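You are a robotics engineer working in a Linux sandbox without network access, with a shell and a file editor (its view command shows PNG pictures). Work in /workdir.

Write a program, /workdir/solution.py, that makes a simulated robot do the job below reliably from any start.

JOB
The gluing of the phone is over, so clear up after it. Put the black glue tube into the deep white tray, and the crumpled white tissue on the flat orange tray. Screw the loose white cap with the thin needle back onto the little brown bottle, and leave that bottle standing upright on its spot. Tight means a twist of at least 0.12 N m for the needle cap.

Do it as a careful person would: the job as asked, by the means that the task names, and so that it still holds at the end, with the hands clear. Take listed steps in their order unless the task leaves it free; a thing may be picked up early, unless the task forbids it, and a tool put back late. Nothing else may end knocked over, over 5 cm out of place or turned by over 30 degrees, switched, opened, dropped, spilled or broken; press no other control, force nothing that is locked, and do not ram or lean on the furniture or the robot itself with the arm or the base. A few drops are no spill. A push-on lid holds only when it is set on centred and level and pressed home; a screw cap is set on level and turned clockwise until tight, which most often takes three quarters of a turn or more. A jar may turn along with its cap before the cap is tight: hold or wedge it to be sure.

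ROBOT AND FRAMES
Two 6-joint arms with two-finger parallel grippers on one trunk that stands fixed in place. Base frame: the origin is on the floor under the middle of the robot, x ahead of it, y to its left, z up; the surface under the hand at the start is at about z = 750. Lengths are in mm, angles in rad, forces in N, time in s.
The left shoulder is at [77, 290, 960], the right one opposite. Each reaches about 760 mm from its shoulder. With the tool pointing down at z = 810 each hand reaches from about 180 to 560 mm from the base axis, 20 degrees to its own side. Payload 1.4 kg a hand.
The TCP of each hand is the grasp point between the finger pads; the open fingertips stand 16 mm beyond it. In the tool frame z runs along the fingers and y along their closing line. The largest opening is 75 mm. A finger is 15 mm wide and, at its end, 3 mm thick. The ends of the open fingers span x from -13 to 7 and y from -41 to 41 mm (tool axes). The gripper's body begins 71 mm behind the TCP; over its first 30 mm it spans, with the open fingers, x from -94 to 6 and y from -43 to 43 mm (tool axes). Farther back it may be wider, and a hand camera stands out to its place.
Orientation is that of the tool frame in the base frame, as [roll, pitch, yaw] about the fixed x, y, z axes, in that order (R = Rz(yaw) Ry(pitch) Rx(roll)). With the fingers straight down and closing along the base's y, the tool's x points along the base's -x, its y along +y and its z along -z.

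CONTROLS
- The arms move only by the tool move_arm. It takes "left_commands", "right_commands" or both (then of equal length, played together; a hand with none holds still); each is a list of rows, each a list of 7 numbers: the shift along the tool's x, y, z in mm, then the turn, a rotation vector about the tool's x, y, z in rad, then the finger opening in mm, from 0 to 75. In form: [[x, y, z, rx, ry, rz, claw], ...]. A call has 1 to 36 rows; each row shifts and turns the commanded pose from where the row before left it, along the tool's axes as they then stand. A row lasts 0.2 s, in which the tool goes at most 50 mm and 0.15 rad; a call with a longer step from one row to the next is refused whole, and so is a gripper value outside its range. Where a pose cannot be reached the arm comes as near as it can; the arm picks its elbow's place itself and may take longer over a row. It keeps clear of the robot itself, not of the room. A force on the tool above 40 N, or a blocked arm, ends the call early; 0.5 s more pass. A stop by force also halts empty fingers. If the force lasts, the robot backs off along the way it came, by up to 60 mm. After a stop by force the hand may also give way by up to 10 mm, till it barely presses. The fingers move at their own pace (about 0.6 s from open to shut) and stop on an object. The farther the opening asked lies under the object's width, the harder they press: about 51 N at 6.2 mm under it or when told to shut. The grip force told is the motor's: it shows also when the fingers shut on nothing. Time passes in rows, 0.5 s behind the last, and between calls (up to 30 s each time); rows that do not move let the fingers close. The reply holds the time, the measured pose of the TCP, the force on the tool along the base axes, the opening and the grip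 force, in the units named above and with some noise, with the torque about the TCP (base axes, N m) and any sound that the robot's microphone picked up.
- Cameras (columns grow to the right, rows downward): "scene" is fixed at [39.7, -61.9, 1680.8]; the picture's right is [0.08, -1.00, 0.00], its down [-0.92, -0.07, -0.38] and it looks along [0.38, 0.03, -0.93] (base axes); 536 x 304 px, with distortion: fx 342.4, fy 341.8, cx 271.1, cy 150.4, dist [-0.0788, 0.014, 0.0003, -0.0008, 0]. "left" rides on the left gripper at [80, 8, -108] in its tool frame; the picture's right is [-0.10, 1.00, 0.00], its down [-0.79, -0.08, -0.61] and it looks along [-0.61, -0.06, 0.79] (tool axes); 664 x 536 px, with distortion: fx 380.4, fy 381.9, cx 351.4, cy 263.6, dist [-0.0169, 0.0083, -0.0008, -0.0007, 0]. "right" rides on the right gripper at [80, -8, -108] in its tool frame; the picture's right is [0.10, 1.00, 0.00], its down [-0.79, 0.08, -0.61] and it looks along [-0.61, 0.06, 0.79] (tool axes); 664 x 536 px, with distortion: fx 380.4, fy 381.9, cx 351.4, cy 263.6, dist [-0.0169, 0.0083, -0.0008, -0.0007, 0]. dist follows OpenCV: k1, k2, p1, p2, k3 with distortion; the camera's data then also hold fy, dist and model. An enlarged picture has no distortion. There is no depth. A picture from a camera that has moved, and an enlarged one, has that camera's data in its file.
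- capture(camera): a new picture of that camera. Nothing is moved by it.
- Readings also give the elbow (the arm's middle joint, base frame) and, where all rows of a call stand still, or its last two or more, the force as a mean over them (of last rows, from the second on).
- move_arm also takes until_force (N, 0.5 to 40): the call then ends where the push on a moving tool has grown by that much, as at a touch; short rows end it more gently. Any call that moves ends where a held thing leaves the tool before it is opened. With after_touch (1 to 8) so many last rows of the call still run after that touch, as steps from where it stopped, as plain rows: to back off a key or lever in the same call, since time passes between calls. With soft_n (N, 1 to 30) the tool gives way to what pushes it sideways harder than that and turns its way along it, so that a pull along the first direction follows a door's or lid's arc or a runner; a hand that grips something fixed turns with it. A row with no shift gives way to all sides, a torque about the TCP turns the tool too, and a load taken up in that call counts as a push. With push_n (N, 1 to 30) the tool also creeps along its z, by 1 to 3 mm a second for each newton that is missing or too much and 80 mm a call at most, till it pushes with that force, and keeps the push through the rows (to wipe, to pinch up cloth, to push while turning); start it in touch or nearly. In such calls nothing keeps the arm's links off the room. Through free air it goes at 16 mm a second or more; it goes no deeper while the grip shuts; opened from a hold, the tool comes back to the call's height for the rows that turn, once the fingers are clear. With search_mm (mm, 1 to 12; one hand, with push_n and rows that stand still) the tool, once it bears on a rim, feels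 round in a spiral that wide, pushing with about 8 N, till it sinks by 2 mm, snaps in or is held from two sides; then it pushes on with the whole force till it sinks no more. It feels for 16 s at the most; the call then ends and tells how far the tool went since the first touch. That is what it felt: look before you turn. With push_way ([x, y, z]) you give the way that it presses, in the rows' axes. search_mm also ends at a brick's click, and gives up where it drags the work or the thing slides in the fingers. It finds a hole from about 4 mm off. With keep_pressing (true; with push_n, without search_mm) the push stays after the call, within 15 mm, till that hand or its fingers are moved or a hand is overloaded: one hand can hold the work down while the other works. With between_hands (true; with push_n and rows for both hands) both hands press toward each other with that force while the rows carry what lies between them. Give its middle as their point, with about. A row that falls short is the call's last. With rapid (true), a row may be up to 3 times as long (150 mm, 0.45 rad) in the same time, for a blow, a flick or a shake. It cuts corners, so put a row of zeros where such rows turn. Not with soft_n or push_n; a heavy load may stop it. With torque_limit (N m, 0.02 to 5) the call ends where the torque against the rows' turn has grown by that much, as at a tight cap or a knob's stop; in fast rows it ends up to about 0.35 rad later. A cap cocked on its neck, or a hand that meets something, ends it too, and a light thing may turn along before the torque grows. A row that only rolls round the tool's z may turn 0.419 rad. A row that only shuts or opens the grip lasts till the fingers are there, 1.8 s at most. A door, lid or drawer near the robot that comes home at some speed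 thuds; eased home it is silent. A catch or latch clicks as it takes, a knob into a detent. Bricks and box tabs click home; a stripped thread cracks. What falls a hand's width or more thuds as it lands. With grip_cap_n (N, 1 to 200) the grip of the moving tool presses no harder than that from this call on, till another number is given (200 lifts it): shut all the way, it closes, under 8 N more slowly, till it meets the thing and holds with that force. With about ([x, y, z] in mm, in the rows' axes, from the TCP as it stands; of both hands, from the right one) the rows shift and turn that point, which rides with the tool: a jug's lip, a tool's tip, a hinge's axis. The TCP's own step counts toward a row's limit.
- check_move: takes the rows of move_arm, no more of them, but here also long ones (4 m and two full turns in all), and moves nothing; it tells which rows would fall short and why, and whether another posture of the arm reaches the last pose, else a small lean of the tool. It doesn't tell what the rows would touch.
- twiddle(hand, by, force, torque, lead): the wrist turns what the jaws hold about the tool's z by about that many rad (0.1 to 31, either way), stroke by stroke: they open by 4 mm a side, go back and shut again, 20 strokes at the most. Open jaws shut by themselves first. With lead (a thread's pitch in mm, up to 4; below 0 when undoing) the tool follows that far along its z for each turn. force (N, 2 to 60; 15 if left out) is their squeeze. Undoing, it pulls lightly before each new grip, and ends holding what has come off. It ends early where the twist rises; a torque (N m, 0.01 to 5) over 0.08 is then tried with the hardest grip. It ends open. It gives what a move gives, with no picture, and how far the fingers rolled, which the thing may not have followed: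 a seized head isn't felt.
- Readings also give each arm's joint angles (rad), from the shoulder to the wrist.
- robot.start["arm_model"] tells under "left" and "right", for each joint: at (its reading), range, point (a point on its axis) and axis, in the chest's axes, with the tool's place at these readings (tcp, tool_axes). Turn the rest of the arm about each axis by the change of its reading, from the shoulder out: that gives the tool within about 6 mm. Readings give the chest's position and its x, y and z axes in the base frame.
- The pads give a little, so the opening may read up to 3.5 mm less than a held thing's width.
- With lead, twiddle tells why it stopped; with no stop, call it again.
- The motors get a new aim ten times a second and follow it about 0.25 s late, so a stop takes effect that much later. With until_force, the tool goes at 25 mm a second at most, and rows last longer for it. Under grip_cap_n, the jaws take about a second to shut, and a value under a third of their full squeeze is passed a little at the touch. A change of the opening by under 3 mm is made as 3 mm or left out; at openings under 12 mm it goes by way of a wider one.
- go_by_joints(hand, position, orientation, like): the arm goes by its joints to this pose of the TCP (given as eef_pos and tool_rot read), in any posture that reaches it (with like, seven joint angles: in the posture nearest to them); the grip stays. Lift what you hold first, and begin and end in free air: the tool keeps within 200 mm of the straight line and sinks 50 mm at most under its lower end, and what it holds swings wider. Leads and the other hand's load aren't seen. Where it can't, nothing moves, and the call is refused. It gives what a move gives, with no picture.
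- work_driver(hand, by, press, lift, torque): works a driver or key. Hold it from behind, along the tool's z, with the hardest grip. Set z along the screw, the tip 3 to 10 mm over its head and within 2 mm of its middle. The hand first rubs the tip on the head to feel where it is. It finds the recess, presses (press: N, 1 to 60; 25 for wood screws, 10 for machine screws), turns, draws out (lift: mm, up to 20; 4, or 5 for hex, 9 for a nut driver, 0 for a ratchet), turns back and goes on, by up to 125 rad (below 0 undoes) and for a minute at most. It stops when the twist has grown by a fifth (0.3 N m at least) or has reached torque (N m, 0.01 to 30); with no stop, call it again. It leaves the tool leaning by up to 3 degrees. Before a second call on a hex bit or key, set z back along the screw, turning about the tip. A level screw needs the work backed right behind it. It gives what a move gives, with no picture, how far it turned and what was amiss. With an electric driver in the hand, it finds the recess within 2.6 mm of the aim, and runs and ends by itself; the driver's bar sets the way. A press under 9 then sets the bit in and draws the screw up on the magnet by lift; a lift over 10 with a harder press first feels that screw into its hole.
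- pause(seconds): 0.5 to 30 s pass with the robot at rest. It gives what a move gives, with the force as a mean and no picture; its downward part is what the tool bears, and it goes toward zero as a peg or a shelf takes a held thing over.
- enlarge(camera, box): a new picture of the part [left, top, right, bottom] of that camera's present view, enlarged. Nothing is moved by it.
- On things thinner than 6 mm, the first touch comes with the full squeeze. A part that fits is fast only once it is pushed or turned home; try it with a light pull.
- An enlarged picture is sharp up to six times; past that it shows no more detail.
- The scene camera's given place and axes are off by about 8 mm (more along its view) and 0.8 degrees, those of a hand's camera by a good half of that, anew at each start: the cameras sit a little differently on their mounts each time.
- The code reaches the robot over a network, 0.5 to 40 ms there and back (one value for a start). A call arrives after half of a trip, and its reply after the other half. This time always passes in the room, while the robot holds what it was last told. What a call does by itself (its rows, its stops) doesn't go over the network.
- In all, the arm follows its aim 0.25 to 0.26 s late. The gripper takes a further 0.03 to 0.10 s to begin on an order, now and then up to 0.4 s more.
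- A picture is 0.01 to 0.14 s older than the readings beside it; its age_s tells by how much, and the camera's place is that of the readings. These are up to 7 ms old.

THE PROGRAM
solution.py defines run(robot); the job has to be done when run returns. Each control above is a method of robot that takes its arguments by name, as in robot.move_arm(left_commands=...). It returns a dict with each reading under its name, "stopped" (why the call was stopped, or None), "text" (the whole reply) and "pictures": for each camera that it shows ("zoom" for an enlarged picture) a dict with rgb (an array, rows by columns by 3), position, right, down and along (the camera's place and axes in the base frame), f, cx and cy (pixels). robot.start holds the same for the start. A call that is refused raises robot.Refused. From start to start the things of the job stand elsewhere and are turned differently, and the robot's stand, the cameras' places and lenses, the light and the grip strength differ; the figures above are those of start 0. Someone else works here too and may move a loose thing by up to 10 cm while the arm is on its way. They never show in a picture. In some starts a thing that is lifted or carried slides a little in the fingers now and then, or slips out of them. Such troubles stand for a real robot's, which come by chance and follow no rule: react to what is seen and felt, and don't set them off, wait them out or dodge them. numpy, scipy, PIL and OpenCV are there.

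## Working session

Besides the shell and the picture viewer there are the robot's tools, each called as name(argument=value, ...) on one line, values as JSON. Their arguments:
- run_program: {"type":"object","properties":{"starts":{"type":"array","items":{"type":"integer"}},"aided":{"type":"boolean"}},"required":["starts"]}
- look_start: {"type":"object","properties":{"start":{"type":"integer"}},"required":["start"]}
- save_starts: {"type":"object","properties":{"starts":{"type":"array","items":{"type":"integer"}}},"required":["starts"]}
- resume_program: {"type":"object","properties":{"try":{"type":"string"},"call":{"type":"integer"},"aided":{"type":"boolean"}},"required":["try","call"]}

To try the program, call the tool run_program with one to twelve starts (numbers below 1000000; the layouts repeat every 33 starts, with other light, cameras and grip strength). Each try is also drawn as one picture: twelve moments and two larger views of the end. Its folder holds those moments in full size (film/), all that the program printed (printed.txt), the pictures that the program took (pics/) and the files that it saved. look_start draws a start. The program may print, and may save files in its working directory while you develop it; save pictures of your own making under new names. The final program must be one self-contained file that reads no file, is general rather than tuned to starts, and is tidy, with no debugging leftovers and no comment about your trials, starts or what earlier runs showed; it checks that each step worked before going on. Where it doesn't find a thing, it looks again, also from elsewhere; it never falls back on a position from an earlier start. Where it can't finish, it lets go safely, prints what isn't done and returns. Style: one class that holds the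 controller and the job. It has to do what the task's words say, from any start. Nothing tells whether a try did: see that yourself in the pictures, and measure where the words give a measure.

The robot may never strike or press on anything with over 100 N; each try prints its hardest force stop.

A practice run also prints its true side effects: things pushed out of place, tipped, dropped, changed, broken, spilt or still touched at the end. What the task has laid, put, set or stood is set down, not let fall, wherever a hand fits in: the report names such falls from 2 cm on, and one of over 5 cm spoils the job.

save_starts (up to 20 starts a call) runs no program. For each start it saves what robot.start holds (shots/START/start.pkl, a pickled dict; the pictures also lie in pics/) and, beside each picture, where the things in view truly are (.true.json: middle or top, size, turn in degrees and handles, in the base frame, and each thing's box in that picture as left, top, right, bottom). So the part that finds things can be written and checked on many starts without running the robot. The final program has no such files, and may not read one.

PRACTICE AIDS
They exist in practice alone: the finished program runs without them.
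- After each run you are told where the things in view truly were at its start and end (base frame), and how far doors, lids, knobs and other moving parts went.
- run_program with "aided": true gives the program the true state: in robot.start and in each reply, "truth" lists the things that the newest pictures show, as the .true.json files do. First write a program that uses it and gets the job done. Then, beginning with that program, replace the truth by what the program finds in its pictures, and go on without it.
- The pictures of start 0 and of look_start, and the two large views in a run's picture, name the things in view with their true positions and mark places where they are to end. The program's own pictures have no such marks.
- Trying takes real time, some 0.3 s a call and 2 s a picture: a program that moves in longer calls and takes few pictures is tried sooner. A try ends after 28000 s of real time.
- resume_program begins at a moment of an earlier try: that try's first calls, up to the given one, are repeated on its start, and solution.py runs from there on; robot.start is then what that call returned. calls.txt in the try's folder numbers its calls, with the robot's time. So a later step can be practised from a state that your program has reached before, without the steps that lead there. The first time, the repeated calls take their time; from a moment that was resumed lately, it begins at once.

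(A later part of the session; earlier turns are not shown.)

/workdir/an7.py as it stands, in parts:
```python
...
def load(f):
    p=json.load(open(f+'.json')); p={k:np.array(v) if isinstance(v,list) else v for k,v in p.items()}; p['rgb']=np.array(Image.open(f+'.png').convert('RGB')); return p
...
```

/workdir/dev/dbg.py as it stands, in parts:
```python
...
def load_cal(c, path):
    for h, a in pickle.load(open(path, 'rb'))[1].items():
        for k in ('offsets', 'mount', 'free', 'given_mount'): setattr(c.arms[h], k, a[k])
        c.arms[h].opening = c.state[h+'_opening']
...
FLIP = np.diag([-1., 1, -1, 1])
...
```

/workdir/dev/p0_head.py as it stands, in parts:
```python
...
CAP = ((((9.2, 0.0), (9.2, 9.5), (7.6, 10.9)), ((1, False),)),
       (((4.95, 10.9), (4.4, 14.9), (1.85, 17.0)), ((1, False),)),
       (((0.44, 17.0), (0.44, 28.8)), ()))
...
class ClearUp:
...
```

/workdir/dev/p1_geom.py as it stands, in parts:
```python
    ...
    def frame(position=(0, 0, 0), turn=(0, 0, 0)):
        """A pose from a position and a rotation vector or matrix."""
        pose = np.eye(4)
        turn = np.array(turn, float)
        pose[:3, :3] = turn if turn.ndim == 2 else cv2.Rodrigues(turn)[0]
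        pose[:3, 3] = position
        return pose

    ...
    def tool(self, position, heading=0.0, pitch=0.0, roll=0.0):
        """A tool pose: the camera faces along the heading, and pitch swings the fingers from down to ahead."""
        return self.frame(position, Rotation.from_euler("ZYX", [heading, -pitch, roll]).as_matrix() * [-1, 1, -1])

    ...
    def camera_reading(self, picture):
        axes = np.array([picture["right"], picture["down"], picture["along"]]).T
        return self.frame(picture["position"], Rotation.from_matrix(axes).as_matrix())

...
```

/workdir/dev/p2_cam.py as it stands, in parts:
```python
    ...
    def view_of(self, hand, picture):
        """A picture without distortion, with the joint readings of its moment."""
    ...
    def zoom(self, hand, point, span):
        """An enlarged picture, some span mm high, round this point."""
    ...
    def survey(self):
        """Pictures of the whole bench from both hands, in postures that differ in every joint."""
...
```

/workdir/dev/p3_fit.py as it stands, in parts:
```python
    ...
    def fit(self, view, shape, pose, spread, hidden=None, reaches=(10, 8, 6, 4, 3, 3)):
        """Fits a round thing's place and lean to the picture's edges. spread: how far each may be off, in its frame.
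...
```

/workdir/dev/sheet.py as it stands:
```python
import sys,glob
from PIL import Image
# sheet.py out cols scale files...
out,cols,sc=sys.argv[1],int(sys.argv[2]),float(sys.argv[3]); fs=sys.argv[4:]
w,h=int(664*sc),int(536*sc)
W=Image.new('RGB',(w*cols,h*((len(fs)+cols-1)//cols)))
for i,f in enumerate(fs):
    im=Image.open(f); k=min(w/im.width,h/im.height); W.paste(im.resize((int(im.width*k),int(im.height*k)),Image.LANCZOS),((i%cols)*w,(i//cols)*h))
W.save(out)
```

resume_program(try="runs/009_start0", call=58, aided=true)

```text
start 0: the program ran to its end; ended at 102 s after 40 calls; force stops 0; side effects: needle bottle/cap is still touched; picture: runs/011_start0/film.png
truly, at the start (base frame, mm): black glue tube middle [321.0, 116.0, 760.0], turned -154.0 degrees; white tray top [521.0, 33.0, 753.0], turned 90.0 degrees; crumpled tissue middle [262.0, 240.0, 758.0]; silicone parts tray middle [238.0, -104.0, 755.0], turned 30.0 degrees; needle bottle middle [347.0, -251.0, 774.0], turned 59.0 degrees; cap of the black glue tube middle [270.0, 146.0, 766.0], turned -154.0 degrees; lid middle [538.0, -173.0, 860.0], turned -90.0 degrees; power supply plug middle [455.0, 225.0, 783.0], turned 90.0 degrees; alcohol pad tin middle [455.0, -255.0, 757.0], turned 90.0 degrees; needle cap middle [345.0, -63.0, 763.0], turned 93.0 degrees; lid middle [340.0, 320.0, 782.0], turned 90.0 degrees; alcohol bottle middle [538.0, -173.0, 806.0], turned -90.0 degrees; lid middle [552.0, -114.0, 831.0], turned -90.0 degrees; cleaning sponge middle [450.0, -350.0, 761.0]; solder paste jar middle [340.0, 320.0, 767.0], turned 90.0 degrees; big plastic cup middle [550.0, -239.0, 785.0], turned 90.0 degrees
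truly, at the end (base frame, mm): black glue tube middle [321.0, 116.0, 760.0], turned -154.0 degrees; white tray top [521.0, 33.0, 753.0], turned 90.0 degrees; crumpled tissue middle [262.0, 240.0, 758.0]; silicone parts tray middle [238.0, -50.0, 755.0], turned 29.0 degrees; needle bottle middle [347.0, -251.0, 774.0], turned 59.0 degrees; needle cap middle [352.0, -269.0, 826.0], turned 109.0 degrees; alcohol pad tin middle [455.0, -255.0, 757.0], turned 90.0 degrees; cleaning sponge middle [450.0, -350.0, 761.0]; lid middle [538.0, -173.0, 860.0], turned -90.0 degrees; alcohol bottle middle [538.0, -173.0, 806.0], turned -90.0 degrees; big plastic cup middle [550.0, -239.0, 785.0], turned 90.0 degrees; lid middle [340.0, 320.0, 782.0], turned 90.0 degrees; small plastic cup middle [548.0, -300.0, 770.0], turned 90.0 degrees; lid middle [340.0, 380.0, 782.0], turned 90.0 degrees; solder paste jar middle [340.0, 320.0, 767.0], turned 90.0 degrees; solder mask jar middle [340.0, 380.0, 767.0], turned 90.0 degrees
(array([ 0.74,  1.  ,  0.97,  1.36,  1.6 , -0.09]), np.float64(0.1753085432561603))
pre t=75.5 right [360.2 -37.3 819.5] miss [ 2.89  1.71 -1.67] [-0.16 -0.05 -0.17] F [-4.8, -4.9, -0.1] T [0.04, 0.01, 0.05] op 44.9 0.2
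pre t=80.1 right [357.5 -39.  821.8] miss [0.16 0.07 0.68] [ 0.01 -0.12 -0.07] F [3.7, 2.0, -1.2] T [0.01, 0.03, -0.01] op 44.9 0.1
cap [343.27 -49.45 741.37] lean 19.1 toward 51 0.8313253012048193 2.1512320041656494
(array([ 0.75,  0.99,  1.13,  1.21,  1.6 , -0.09]), np.float64(0.32505645644177994))
pre t=81.4 right [345.7 -43.4 788.2] miss [-0.83  2.08  0.51] [ 0.38 -0.14  0.15] F [4.3, 3.9, -0.9] T [-0.02, -0.01, -0.04] op 44.9 0.0
pre t=86.0 right [348.4 -44.3 787.2] miss [ 1.83  1.11 -0.42] [ 0.35 -0.27 -0.23] F [0.4, 0.7, -0.3] T [-0.01, 0.07, -0.01] op 44.9 0.0
cap [343.13 -51.06 742.  ] lean 18.9 toward 50 0.8582677165354331 2.1135904788970947
(array([ 0.75,  1.02,  1.16,  1.16,  1.6 , -0.08]), np.float64(0.3739587828568631))
pre t=87.0 right [347.5 -44.2 773.4] miss [1.03 2.89 3.16] [ 0.47 -0.64  0.11] F [-0.2, 0.5, 1.3] T [-0.02, 0.01, 0.02] op 44.9 0.1
pre t=90.7 right [346.3 -47.4 769.8] miss [-0.19 -0.27 -0.52] [ 0.07  0.11 -0.12] F [0.6, -0.1, -1.6] T [-0.04, 0.01, -0.01] op 44.9 0.1
cap [342.88 -51.1  742.82] lean 18.6 toward 50 0.8866396761133604 1.973313570022583
at t=92.0 right [347.2 -45.1 764. ] miss [0.92 2.01 2.93] [ 0.38 -0.56  0.07] F [-0.4, -1.1, 2.8] T [0.01, 0.01, 0.03] op 44.9 0.0
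at t=93.8 right [346.  -47.5 760.9] miss [-0.26 -0.32 -0.16] [-0.14  0.14 -0.08] F [1.3, -0.1, -0.6] T [0.04, -0.02, -0.01] op 44.9 0.1
[ 0.55  0.14 18.73] [-0.09  0.   -1.  ] 0.7911764705882353
shut t=96.3 right [345.4 -47.6 760.8] miss [-0.88 -0.44 -0.35] [ 0.02  0.23 -0.01] F [4.1, 5.1, 0.8] T [-0.03, 0.0, 0.04] op 17.8 18.7
up t=99.2 right [346.9 -99.2 853.9]  F [5.3, 4.4, 1.1] T [-0.06, -0.03, -0.07] op 17.8 18.4
[-0.88  0.7  19.09] [-0.   -0.04 -1.  ] 0.6235294117647059
bottle [ 347. -251.  750.] [ 336.92 -252.34  737.9 ] lean 1.1 toward -23 0.9248366013071896 1.4842603206634521
bottle [ 347. -251.  750.] [ 336.38 -253.33  737.81] lean 1.0 toward -15 0.9833887043189369 1.7746657133102417
bottle [ 347. -251.  750.] [ 335.56 -252.97  739.38] lean 0.7 toward -2 0.8223684210526315 1.7832125425338745
```

```bash
cd /workdir; r=runs/011_start0; python3 dev/sheet.py pics/a.png 3 0.9 $r/cap50.png $r/cap0.png $r/held.png $r/bot90.png $r/bot60.png $r/bot45.png; tail -3 $r/calls.txt
```

```text
96 102.4 s move_arm
97 102.4 s capture
98 102.5 s enlarge
```

View /workdir/pics/a.png

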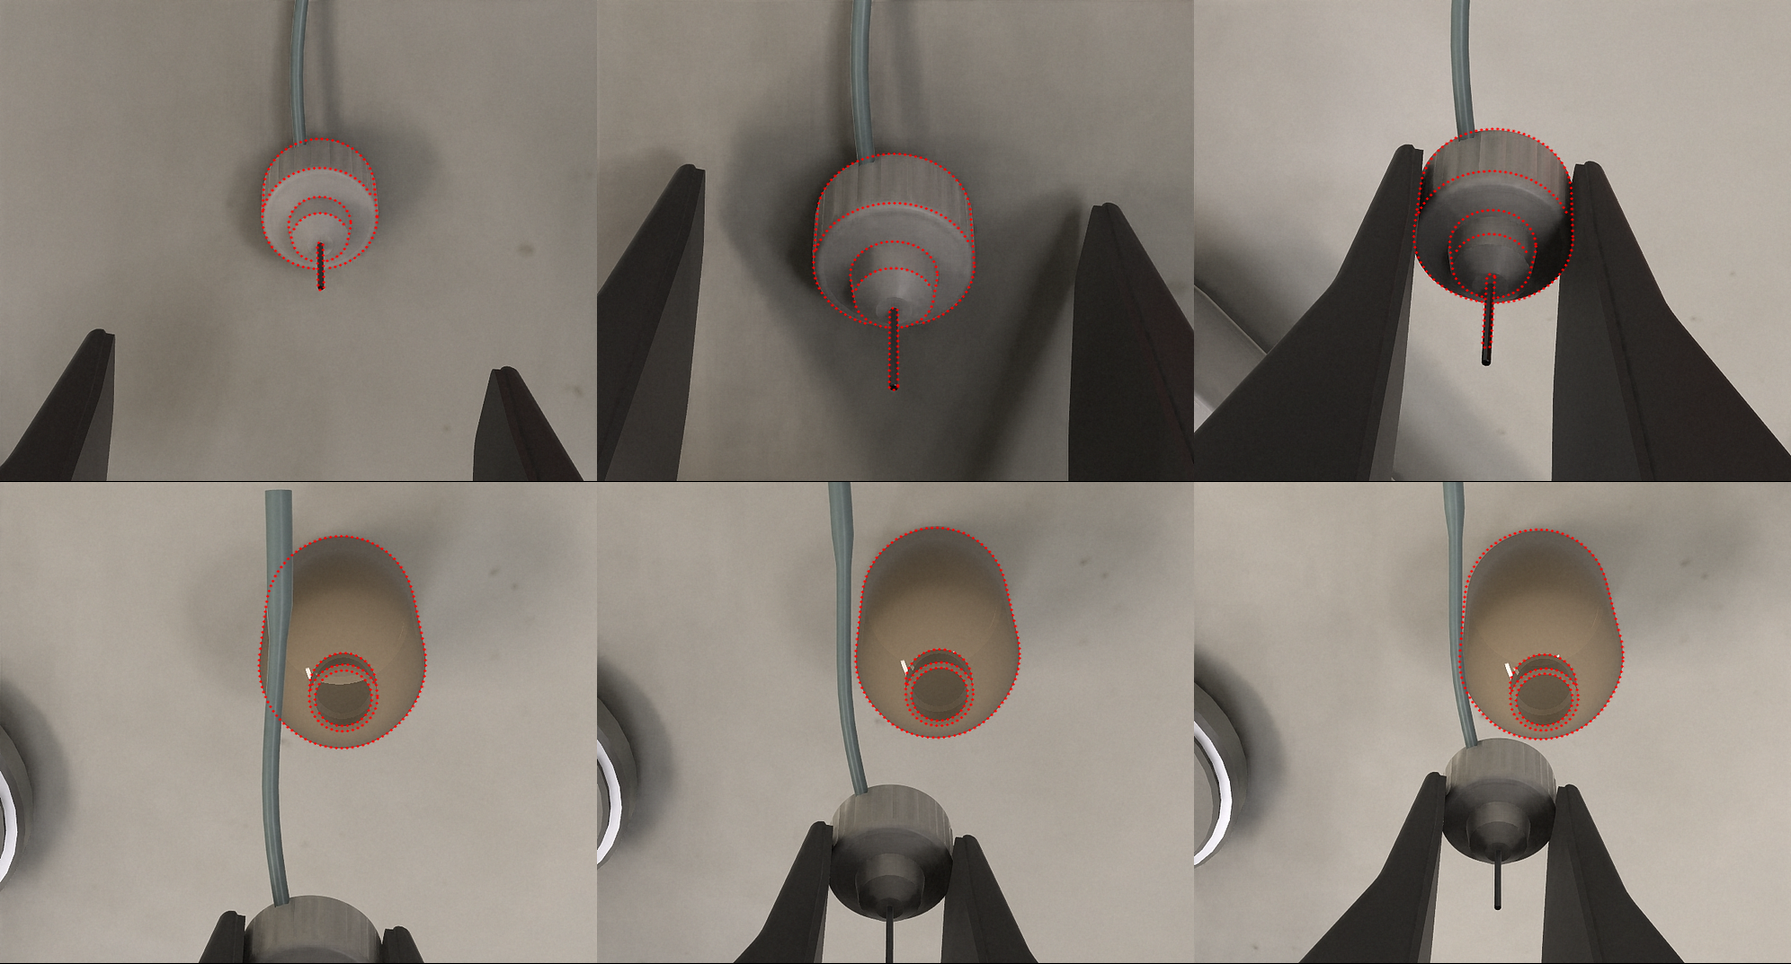

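```bash
cd /workdir; cat > dev/off.py <<'EOF'
import glob, json, os, sys
src=''.join(open(f).read() for f in sorted(glob.glob('/workdir/dev/p?_*.py')))+open('/workdir/dev/dbg.py').read()
exec(compile(src,'main','exec'))
def offline(start, path=None):
    if not os.path.exists(f'/workdir/shots/{start}/start.pkl'): st=pickle.load(open(os.path.dirname(path)+'/start.pkl','rb'))
    else: st=pickle.load(open(f'/workdir/shots/{start}/start.pkl','rb'))
    c=ClearUp(Bag(start=st))
    if path: load_cal(c,path)
    return c
def load_views(path):
    vs=[Bag(**d) for d in pickle.load(open(path,'rb'))[0]]
    for v in vs: v.rgb=cv2.imdecode(v.rgb,1)
    return vs
def load_pic(c,h,f):
    p=json.load(open(f[:-4]+'.json')); p['rgb']=cv2.imread(f)[...,::-1]
    T=c.camera_reading(p)@np.linalg.inv(c.arms[h].given_mount)
    c.state[h+'_eef_pos']=T[:3,3]; c.state[h+'_tool_rot']=Rotation.from_matrix(T[:3,:3]).as_euler('xyz')
    return c.view_of(h,p)
EOF
ls runs/011_start0/pics/*zoom.png; cat > an10.py <<'EOF'
exec(open('dev/off.py').read())
c=offline(0,'runs/009_start0/survey.pkl'); h='right'
fs=sorted(glob.glob('runs/011_start0/pics/*zoom.png'))
for f in (fs[4],fs[6],fs[7]):
  v=load_pic(c,h,f)
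  for a in range(0,21,5):
    held=c.frame([.5,0,12])@c.frame([0,0,0],[0,np.radians(a),0])@c.frame([0,0,7])@FLIP
    p,share=c.fit(v,CAP,v.tool@held,[3,1,3,.03,.1]); q=np.linalg.inv(v.tool)@p; print(a,q[:3,3],np.degrees(np.arcsin(q[:2,2])),round(share,2))
EOF
python3 an10.py
```

```text
runs/011_start0/pics/080_zoom.png
runs/011_start0/pics/088_zoom.png
runs/011_start0/pics/095_zoom.png
runs/011_start0/pics/099_zoom.png
runs/011_start0/pics/105_zoom.png
runs/011_start0/pics/109_zoom.png
runs/011_start0/pics/112_zoom.png
runs/011_start0/pics/115_zoom.png
0 [-0.97  0.59 18.55] [ 6.6 -2.6] 0.49
5 [ 0.13  0.46 17.67] [ 0.86 -2.2 ] 0.52
10 [-0.35  0.76 20.07] [-8.48 -1.97] 0.62
15 [ 0.01  0.74 20.04] [-9.84 -1.88] 0.62
20 [ 0.85  0.68 20.18] [-16.04  -1.41] 0.52
0 [-2.8   0.8  24.35] [ 5.05 -1.36] 0.53
5 [-0.45  0.78 22.87] [-8.11 -0.64] 0.39
10 [-0.61  0.78 23.16] [-12.28  -0.16] 0.46
15 [ 0.22  0.79 24.55] [-21.07   0.42] 0.47
20 [ 0.34  0.88 24.16] [-23.73  -2.39] 0.39
0 [-1.92  0.67 24.84] [ 0.49 -0.84] 0.48
5 [-0.62  0.79 23.56] [-7.38 -0.66] 0.37
10 [ 0.52  0.86 21.87] [-13.48  -0.64] 0.42
15 [-0.1  0.9 26. ] [-23.91   0.64] 0.49
20 [-0.12  0.94 26.09] [-25.49  -0.18] 0.37
```

```bash
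cd /workdir; ls; ls dev runs; wc -l dev/*.py; cat dev/p0_head.py dev/p1_geom.py
```

```text
an1.py
an10.py
an2.py
an3.py
an4.py
an5.py
an6.py
an7.py
an8.py
an9.py
ba.pkl
capviews.pkl
dev
pics
runs
shots
solution.py
start0
dev:
base.py
dbg.py
e2.py
e3.py
e4.py
e5.py
e6.py
mk.sh
off.py
p0_head.py
p1_geom.py
p2_cam.py
p3_fit.py
sheet.py
vis.py

runs:
003_start0
004_start0
005_start0
006_start0
007_start0
008_start1
008_start2
009_start0
010_start0
011_start0
   75 dev/base.py
   39 dev/dbg.py
   24 dev/e2.py
   24 dev/e3.py
   15 dev/e4.py
   18 dev/e5.py
   22 dev/e6.py
   18 dev/off.py
   40 dev/p0_head.py
  158 dev/p1_geom.py
  185 dev/p2_cam.py
  178 dev/p3_fit.py
    9 dev/sheet.py
   37 dev/vis.py
  842 total
"""Clears the bench after the gluing: tube into the white tray, tissue onto the orange tray, needle cap onto its bottle.

Poses are 4x4 matrices in the base frame, lengths in mm. The arms' readings are off by constant joint offsets and the
hand cameras sit off their given places, so both are first worked out from the pictures of a survey of the bench.
"""
from types import SimpleNamespace as Bag

import cv2
import numpy as np
from scipy import ndimage
from scipy.optimize import least_squares
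from scipy.spatial.transform import Rotation

HANDS = ("left", "right")
JOINTS = [0, 1, 3, 4, 5, 6]             # the readings that belong to real joints
FRICTION = np.array([3, 8.5, 6.5, 4, 4.5, 4.5]) * 1e-3      # how far each joint trails its command, in rad
BENCH = 750.0
UP = np.array([0.0, 0.0, 1.0])

# Things that are round about their z: convex parts from the foot up, as ((radius, height), ...) and visible creases.
CAP = ((((9.2, 0.0), (9.2, 9.5), (7.6, 10.9)), ((1, False),)),
       (((4.95, 10.9), (4.4, 14.9), (1.85, 17.0)), ((1, False),)),
       (((0.44, 17.0), (0.44, 28.8)), ()))
BOTTLE = ((((14.0, 0.0), (15.6, 1.4), (15.6, 32.8), (14.1, 37.2), (9.8, 41.1), (6.0, 43.0)), ()),
          (((6.0, 43.0), (6.0, 49.0), (5.0, 49.0)), ((1, False), (2, True))))
TETHER = np.array([[-10, -2.4, 1.3], [-17, -2.9, -0.7], [-24, -2.6, -3.7], [-31, -1.8, -7.4], [-38, -1.0, -11.3],
                   [-45, -0.4, -15.0], [-51, 0.0, -18.0]])      # the stiff strap that leaves the cap toward its -x
CAP_LEAN = np.radians(18)               # the strap props the loose cap up so that it leans toward its +x


class Setback(Exception):
    """A step did not work out."""


class ClearUp:
    def __init__(self, robot):
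        self.robot = robot
        self.state = dict(robot.start)
        self.arms = {hand: self.read_arm(hand) for hand in HANDS}

    # ---------------------------------------------------------------- poses and kinematics

    @staticmethod
    def frame(position=(0, 0, 0), turn=(0, 0, 0)):
        """A pose from a position and a rotation vector or matrix."""
        pose = np.eye(4)
        turn = np.array(turn, float)
        pose[:3, :3] = turn if turn.ndim == 2 else cv2.Rodrigues(turn)[0]
        pose[:3, 3] = position
        return pose

    @staticmethod
    def turn_of(pose):
        return Rotation.from_matrix(pose[:3, :3]).as_rotvec()

    @staticmethod
    def carry(pose, points):
        return np.asarray(points, float) @ pose[:3, :3].T + pose[:3, 3]

    def tool(self, position, heading=0.0, pitch=0.0, roll=0.0):
        """A tool pose: the camera faces along the heading, and pitch swings the fingers from down to ahead."""
        return self.frame(position, Rotation.from_euler("ZYX", [heading, -pitch, roll]).as_matrix() * [-1, 1, -1])

    def shifted(self, pose, shift):
        return self.frame(shift) @ pose

    def reading(self, hand):
        turn = Rotation.from_euler("xyz", self.state[hand + "_tool_rot"]).as_matrix()
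        return self.frame(self.state[hand + "_eef_pos"], turn)

    def joints(self, hand):
        """The joint readings, made finer by the tool's pose, which is read more steadily."""
        return self.invert(hand, self.reading(hand), np.array(self.state[hand + "_joint angles"])[JOINTS])[0]

    def camera_reading(self, picture):
        axes = np.array([picture["right"], picture["down"], picture["along"]]).T
        return self.frame(picture["position"], Rotation.from_matrix(axes).as_matrix())

    def read_arm(self, hand):
        model = self.state["arm_model"][hand]
        chest = self.frame(self.state["chest position"], np.array(self.state["chest axes"]).T)
        axes = np.array(model["axis"])[JOINTS] @ chest[:3, :3].T
        home = chest @ self.frame(model["tcp"], Rotation.from_matrix(np.array(model["tool_axes"]).T).as_matrix())
        mount = np.linalg.inv(self.reading(hand)) @ self.camera_reading(self.state["pictures"][hand])
        return Bag(at=np.array(model["at"])[JOINTS], limits=np.array(model["range"])[JOINTS], home=home,
                   axes=axes / np.linalg.norm(axes, axis=1, keepdims=True),
                   points=self.carry(chest, np.array(model["point"])[JOINTS]), given_mount=mount, mount=mount,
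                   offsets=np.zeros(6), lead=np.zeros(6), opening=75.0, side=1 if hand == "left" else -1)

    def chain(self, hand, angles):
        """The tool's pose at these joint angles, and a point on each joint's axis with that axis."""
        arm, pose, points, axes = self.arms[hand], np.eye(4), [], []
        for point, axis, change in zip(arm.points, arm.axes, angles - arm.at):
            points.append(self.carry(pose, point))
            axes.append(pose[:3, :3] @ axis)
            turn = cv2.Rodrigues(axis * change)[0]
            pose = pose @ self.frame(point - turn @ point, turn)
        return pose @ arm.home, np.array(points), np.array(axes)

    def invert(self, hand, pose, angles):
        for _ in range(30):
            now, points, axes = self.chain(hand, angles)
            miss = np.r_[pose[:3, 3] - now[:3, 3], 200 * cv2.Rodrigues(pose[:3, :3] @ now[:3, :3].T)[0].ravel()]
            if np.linalg.norm(miss) < 0.02:
                return angles, True
            slope = np.r_[np.cross(axes, now[:3, 3] - points).T, 200 * axes.T]
            step = np.linalg.solve(slope.T @ slope + 20 * np.eye(6), slope.T @ miss)
            angles = angles + step * min(1.0, 0.5 / np.abs(step).max())
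        return angles, False

    def solve(self, hand, pose, angles=None):
        """The joint readings that truly put the tool at this pose, and their room to the limits (below 0: none)."""
        arm = self.arms[hand]
        angles, solved = self.invert(hand, pose, (arm.at if angles is None else angles) + arm.offsets)
        angles = angles - arm.offsets
        room = min((angles - arm.limits[:, 0]).min(), (arm.limits[:, 1] - angles).min(), (angles[2] - 0.2) / 2)
        return angles, room if solved else -1.0

    def true_tool(self, hand, angles=None):
        angles = self.joints(hand) if angles is None else angles
        return self.chain(hand, angles + self.arms[hand].offsets)[0]

    # ---------------------------------------------------------------- moving

    def call(self, control, **arguments):
        reply = getattr(self.robot, control)(**arguments)
        self.state.update(reply)
        return reply

    def play(self, hand, postures, pace=1.0, rest=0, **options):
        """Takes the arm through these joint postures, from where it is. Tells why it was stopped, if it was.

        Friction keeps each joint behind its command, so the command leads it in the way that it is to go.
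        """
        arm, angles = self.arms[hand], self.joints(hand)
        lead, aims = arm.lead, [angles + arm.lead]
        for before, after in zip([angles, *postures], postures):
            way = np.sign(after - before) * (np.abs(after - before) > 0.001)
            lead = np.where(way * lead < 0.6 * FRICTION * way ** 2, way * FRICTION, lead)
            aims.append(after + lead)
        poses, rows = [self.chain(hand, aim)[0] for aim in aims], []
        for before, after in zip(poses, poses[1:]):
            step = np.linalg.inv(before) @ after
            turn = self.turn_of(step)
            count = int(max(np.linalg.norm(step[:3, 3]) / 45, np.linalg.norm(turn) / 0.14) / pace) + 1
            for k in range(count):
                shift = cv2.Rodrigues(-turn * k / count)[0] @ step[:3, 3] / count
                rows.append([*shift.tolist(), *(turn / count).tolist(), float(arm.opening)])
        rows += [[0.0] * 6 + [float(arm.opening)]] * rest
        stopped = None
        while rows and not stopped:
            stopped = self.call("move_arm", **{hand + "_commands": rows[:36]}, **options)["stopped"]
            rows = rows[36:]
        arm.lead = np.clip(aims[-1] - self.joints(hand), -2 * FRICTION, 2 * FRICTION) * (not stopped)
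        return stopped

    def postures(self, hand, poses):
        angles, found = self.joints(hand), []
        for pose in poses:
            angles, room = self.solve(hand, pose, angles)
            if room < 0:
                raise Setback(f"the {hand} arm does not reach {pose[:3, 3].round()}")
            found.append(angles)
        return found

    def line(self, hand, pose, **options):
        """A straight move of the tool."""
        return self.play(hand, self.postures(hand, [pose]), **options)

    def swing(self, hand, pose):
        """A move through free air, even in the joints."""
        start, end = self.joints(hand), self.postures(hand, [pose])[0]
        goal, here = self.chain(hand, end)[0], self.chain(hand, start)[0]
        span = max(np.linalg.norm(goal[:3, 3] - here[:3, 3]) / 34, np.abs(end - start).max() / 0.11,
                   np.linalg.norm(self.turn_of(np.linalg.inv(here) @ goal)) / 0.11)
        stopped = self.play(hand, np.linspace(start, end, int(span) + 2)[1:])
        if stopped:
            raise Setback(f"the {hand} arm was stopped: {stopped}")

    def miss(self, hand, pose):
        """How far the fingertips are from where this pose has them, with 1 degree counted as 0.7 mm."""
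        step = np.linalg.inv(pose) @ self.true_tool(hand)
        return max(np.linalg.norm(self.carry(step, [0, 0, 14]) - [0, 0, 14]), 40 * np.linalg.norm(self.turn_of(step)))

    def settle(self, hand, pose, within=0.7, tries=5):
        """Corrects for the joints' friction and sag until the tool is at the pose."""
        for _ in range(tries):
            if self.miss(hand, pose) < within:
                break
            stopped = self.line(hand, pose, pace=0.4, rest=1)
            if stopped:
                raise Setback(f"the {hand} arm was stopped: {stopped}")

    def grip(self, hand, opening, **options):
        self.arms[hand].opening = opening
        self.play(hand, [], rest=2, **options)
        return self.state[hand + "_opening"]
```

```bash
cd /workdir; cat dev/p2_cam.py
```

```text
    # ---------------------------------------------------------------- pictures

    def view_of(self, hand, picture):
        """A picture without distortion, with the joint readings of its moment."""
        rgb = np.ascontiguousarray(picture["rgb"], np.uint8)
        lens = np.array([[picture["f"], 0, picture["cx"]], [0, picture.get("fy", picture["f"]), picture["cy"]], [0, 0, 1]])
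        if "dist" in picture:
            maps = cv2.initUndistortRectifyMap(lens, np.array(picture["dist"]), None, lens, rgb.shape[1::-1], cv2.CV_32FC1)
            rgb = cv2.remap(rgb, *maps, cv2.INTER_CUBIC, borderMode=cv2.BORDER_REPLICATE)
        view = Bag(hand=hand, rgb=rgb, lens=lens, angles=self.joints(hand), opening=self.state[hand + "_opening"])
        view.tool = self.true_tool(hand, view.angles)
        view.pose = view.tool @ self.arms[hand].mount
        return view

    def look(self, hand):
        return self.view_of(hand, self.robot.capture(camera=hand)["pictures"][hand])

    def zoom(self, hand, point, span):
        """An enlarged picture, some span mm high, round this point."""
        whole = self.view_of(hand, self.robot.start["pictures"][hand])
        size = np.array(whole.rgb.shape[1::-1])
        half = size / size[1] * span / 2 * whole.lens[0, 0] / np.linalg.norm(point - whole.pose[:3, 3])
        half = np.clip(half, size / 12, size / 2)
        middle = np.clip(self.project(whole, point), half, size - half)
        box = np.r_[middle - half, middle + half].round().astype(int).tolist()
        return self.view_of(hand, self.robot.enlarge(camera=hand, box=box)["pictures"]["zoom"])

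    @staticmethod
    def project(view, points):
        local = (np.asarray(points, float) - view.pose[:3, 3]) @ view.pose[:3, :3] @ view.lens.T
        return local[..., :2] / np.maximum(local[..., 2:], 1e-3)

    @staticmethod
    def rays(view, pixels):
        pixels = np.asarray(pixels, float)
        return np.concatenate([pixels, np.ones_like(pixels[..., :1])], -1) @ np.linalg.inv(view.lens).T @ view.pose[:3, :3].T

    def on_level(self, view, pixels, height):
        """Where the rays through these pixels meet a level plane."""
        rays, eye = self.rays(view, pixels), view.pose[:3, 3]
        return eye + rays * (height - eye[2]) / np.minimum(rays[..., 2:], -1e-3)

    # ---------------------------------------------------------------- calibration

    def find_gripper(self, hand, views):
        """Marks the open gripper, which is dark in all of these pictures, and finds its two fingertips."""
        arm = self.arms[hand]
        greys = np.array([cv2.cvtColor(view.rgb, cv2.COLOR_RGB2GRAY) for view in views], np.float32)
        greys /= np.percentile(greys[:, :260], 70, axis=(1, 2), keepdims=True)
        grey = np.sort(greys, axis=0)[-2]
        labels = ndimage.label(grey < 0.62)[0]
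        body = labels == np.bincount(labels[-100:][labels[-100:] > 0]).argmax()
        arm.free = cv2.dilate(ndimage.binary_fill_holes(body).astype(np.uint8), np.ones((9, 9))) == 0
        arm.tips = []
        for side in (-1, 1):
            point = np.array([7.0, side * (views[0].opening / 2 + 1.7), 16.0])
            corner = self.project(views[0], self.carry(views[0].tool, point)).astype(int) - 55
            patch = np.s_[corner[1]:corner[1] + 110, corner[0]:corner[0] + 110]
            fine = cv2.resize(grey[patch], None, fx=4, fy=4, interpolation=cv2.INTER_CUBIC)
            near = cv2.resize(cv2.dilate(body[patch].astype(np.uint8), np.ones((3, 3))), None, fx=4, fy=4) > 0
            rows, columns = np.nonzero(near & (fine < (np.median(fine[~near]) + np.median(fine[near])) / 2))
            tip = np.array([columns[rows < rows.min() + 14].mean() + 0.5, rows.min()]) / 4 - 0.5 + corner
            arm.tips.append((point, (np.linalg.inv(views[0].lens) @ [*tip, 1])[:2]))

    def match(self, views):
        """Spots seen in three or more pictures, as rows of (picture, spot, x / z, y / z in the camera)."""
        sift, matcher, spots, root = cv2.SIFT_create(900, contrastThreshold=0.02), cv2.BFMatcher(), [], {}
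        for view in views:
            grey = cv2.cvtColor(view.rgb, cv2.COLOR_RGB2GRAY)
            keys, marks = sift.detectAndCompute(grey, self.arms[view.hand].free.astype(np.uint8))
            pixels = np.array([key.pt for key in keys]).reshape(-1, 2) - 0.25
            spots.append(((pixels - view.lens[:2, 2]) / np.diag(view.lens)[:2], marks, self.on_level(view, pixels, BENCH + 20)))

        def find(spot):
            while root.setdefault(spot, spot) != spot:
                spot = root[spot]
            return spot

        for i, (here, marks, places) in enumerate(spots):
            for j, (there, others, other_places) in enumerate(spots[:i]):
                if min(len(here), len(there)) < 12:
                    continue
                pairs = np.array([(best.queryIdx, best.trainIdx) for best, second in matcher.knnMatch(marks, others, k=2)
                                  if best.distance < 0.75 * second.distance], int).reshape(-1, 2)
                pairs = pairs[np.linalg.norm(places[pairs[:, 0]] - other_places[pairs[:, 1]], axis=1) < 150]
                if len(pairs) < 12:
                    continue
                agree = cv2.findEssentialMat(here[pairs[:, 0]], there[pairs[:, 1]], np.eye(3), cv2.RANSAC, 0.999, 0.003)[1]
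                if agree is not None and agree.sum() >= 10:
                    for a, b in pairs[agree.ravel() > 0].tolist():
                        root[find((i, a))] = find((j, b))
        tracks = {}
        for spot in list(root):
            tracks.setdefault(find(spot), []).append(spot)
        tracks = [track for track in tracks.values() if 3 <= len(track) == len({i for i, _ in track})]
        return np.array([(i, n, *spots[i][0][k]) for n, track in enumerate(tracks) for i, k in track]).reshape(-1, 4)

    def calibrate(self, views):
        """Bundle adjustment for each arm's joint offsets and camera mount, with a little play in every picture."""
        for hand in HANDS:
            self.find_gripper(hand, [view for view in views if view.hand == hand])
        seen = self.match(views)
        if len(seen) < 100:
            raise Setback("the pictures share too little to calibrate the arms")
        which, spot, where = seen[:, 0].astype(int), seen[:, 1].astype(int), seen[:, 2:]
        focal, count = views[0].lens[0, 0], spot.max() + 1
        spread = np.array(([0.03] * 6 + [4, 4, 7] + [0.005] * 3) * 2 + [0.0022] * 6 * len(views))
        columns = np.array([np.r_[12 * HANDS.index(view.hand) + np.arange(12), 24 + 6 * i + np.arange(6)]
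                            for i, view in enumerate(views)])

        def mount(hand, own):
            return self.arms[hand].given_mount @ self.frame(own[6:9], own[9:12])

        def cameras(values):
            return np.array([self.chain(view.hand, view.angles + own[:6] + own[12:])[0] @ mount(view.hand, own)
                             for view, own in zip(views, values)])

        def errors(poses, points):
            local = np.einsum("nij,ni->nj", poses[which, :3, :3], points[spot] - poses[which, :3, 3])
            return (local[:, :2] / np.maximum(local[:, 2:], 20) - where) * focal / 0.5

        def tip_errors(values):
            found = []
            for k, hand in enumerate(HANDS):
                for point, ray in self.arms[hand].tips:
                    local = self.carry(np.linalg.inv(mount(hand, values[12 * k:])), point)
                    found += list((local[:2] / local[2] - ray) * focal / 0.3)
            return np.array(found)

        def per_spot(values):
            total = np.zeros((count, *values.shape[1:]))
            np.add.at(total, spot, values)
            return total

        values = np.zeros(len(spread))
        poses = cameras(values[columns])
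        rays = np.einsum("nij,nj->ni", poses[which, :3, :3], np.c_[where, np.ones(len(where))])
        points = per_spot(poses[which, :3, 3] + rays * (BENCH + 20 - poses[which, 2, 3:]) / np.minimum(rays[:, 2:], -0.1))
        points /= np.bincount(spot)[:, None]
        for step in range(24):
            poses = cameras(values[columns])
            error = errors(poses, points)
            weight = 1 / np.sqrt(1 + (error ** 2).sum(1, keepdims=True) / max(1.5, 60 * 0.7 ** step) ** 2)
            by_camera = np.zeros((len(seen), 2, len(values)))
            for k, nudge in enumerate(np.eye(18) * 1e-3):
                moved = errors(cameras(values[columns] + nudge * spread[columns]), points)
                by_camera[np.arange(len(seen)), :, columns[which, k]] = (moved - error) / 1e-3 * weight
            by_point = np.stack([(errors(poses, points + nudge) - error) / 0.01 * weight for nudge in np.eye(3) * 0.01], -1)
            error, tips = error * weight, tip_errors(values)
            by_tip = np.stack([(tip_errors(values + nudge) - tips) / 1e-3 for nudge in np.diag(spread) * 1e-3], -1)
            inverse = np.linalg.inv(per_spot(by_point.transpose(0, 2, 1) @ by_point) + 1e-4 * np.eye(3))
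            link = per_spot(by_camera.transpose(0, 2, 1) @ by_point)
            pull = per_spot(np.einsum("nai,na->ni", by_point, error))
            flat = by_camera.reshape(-1, len(values))
            normal = flat.T @ flat + by_tip.T @ by_tip + np.eye(len(values))
            normal -= np.tensordot(link @ inverse, link, ([0, 2], [0, 2]))
            slope = flat.T @ error.ravel() + by_tip.T @ tips + values / spread - np.einsum("pik,pk->i", link @ inverse, pull)
            change = -np.linalg.solve(normal, slope)
            values += change * spread
            points -= np.einsum("pij,pj->pi", inverse, pull + change @ link)
        for k, hand in enumerate(HANDS):
            self.arms[hand].offsets, self.arms[hand].mount = values[12 * k:12 * k + 6], mount(hand, values[12 * k:])
        for view, pose in zip(views, cameras(values[columns])):
            view.pose, view.tool = pose, pose @ np.linalg.inv(self.arms[view.hand].mount)
        self.dbg = Bag(values=values, points=points, err=errors(poses, points) * .5, which=which, spot=spot, cov=np.linalg.inv(normal), spread=spread)  # DBG

    def park(self, hand):
        self.swing(hand, self.tool([250, 330 * self.arms[hand].side, 970], 0, 0.15))

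    def survey(self):
        """Pictures of the whole bench from both hands, in postures that differ in every joint."""
        stations = ((230, 250, 970, 15, 3, 0), (400, 310, 970, -5, 25, 12), (400, 330, 940, -65, 12, -8),
                    (440, 150, 980, -25, 32, -10), (390, 90, 940, 50, 18, 10), (400, -20, 950, -5, 12, -10),
                    (270, 0, 960, -35, 0, 8), (300, 120, 930, -95, 22, 0), (350, 170, 980, 5, 42, 0))
        views = [self.view_of(hand, self.robot.start["pictures"][hand]) for hand in HANDS]
        self.park("right")
        for hand in HANDS:
            side = self.arms[hand].side
            for x, y, z, *angles in stations:
                self.swing(hand, self.tool([x, y * side, z], *np.radians(angles) * [side, 1, side]))
                self.play(hand, [], rest=1)
                views.append(self.look(hand))
            self.park(hand)
        return views
```

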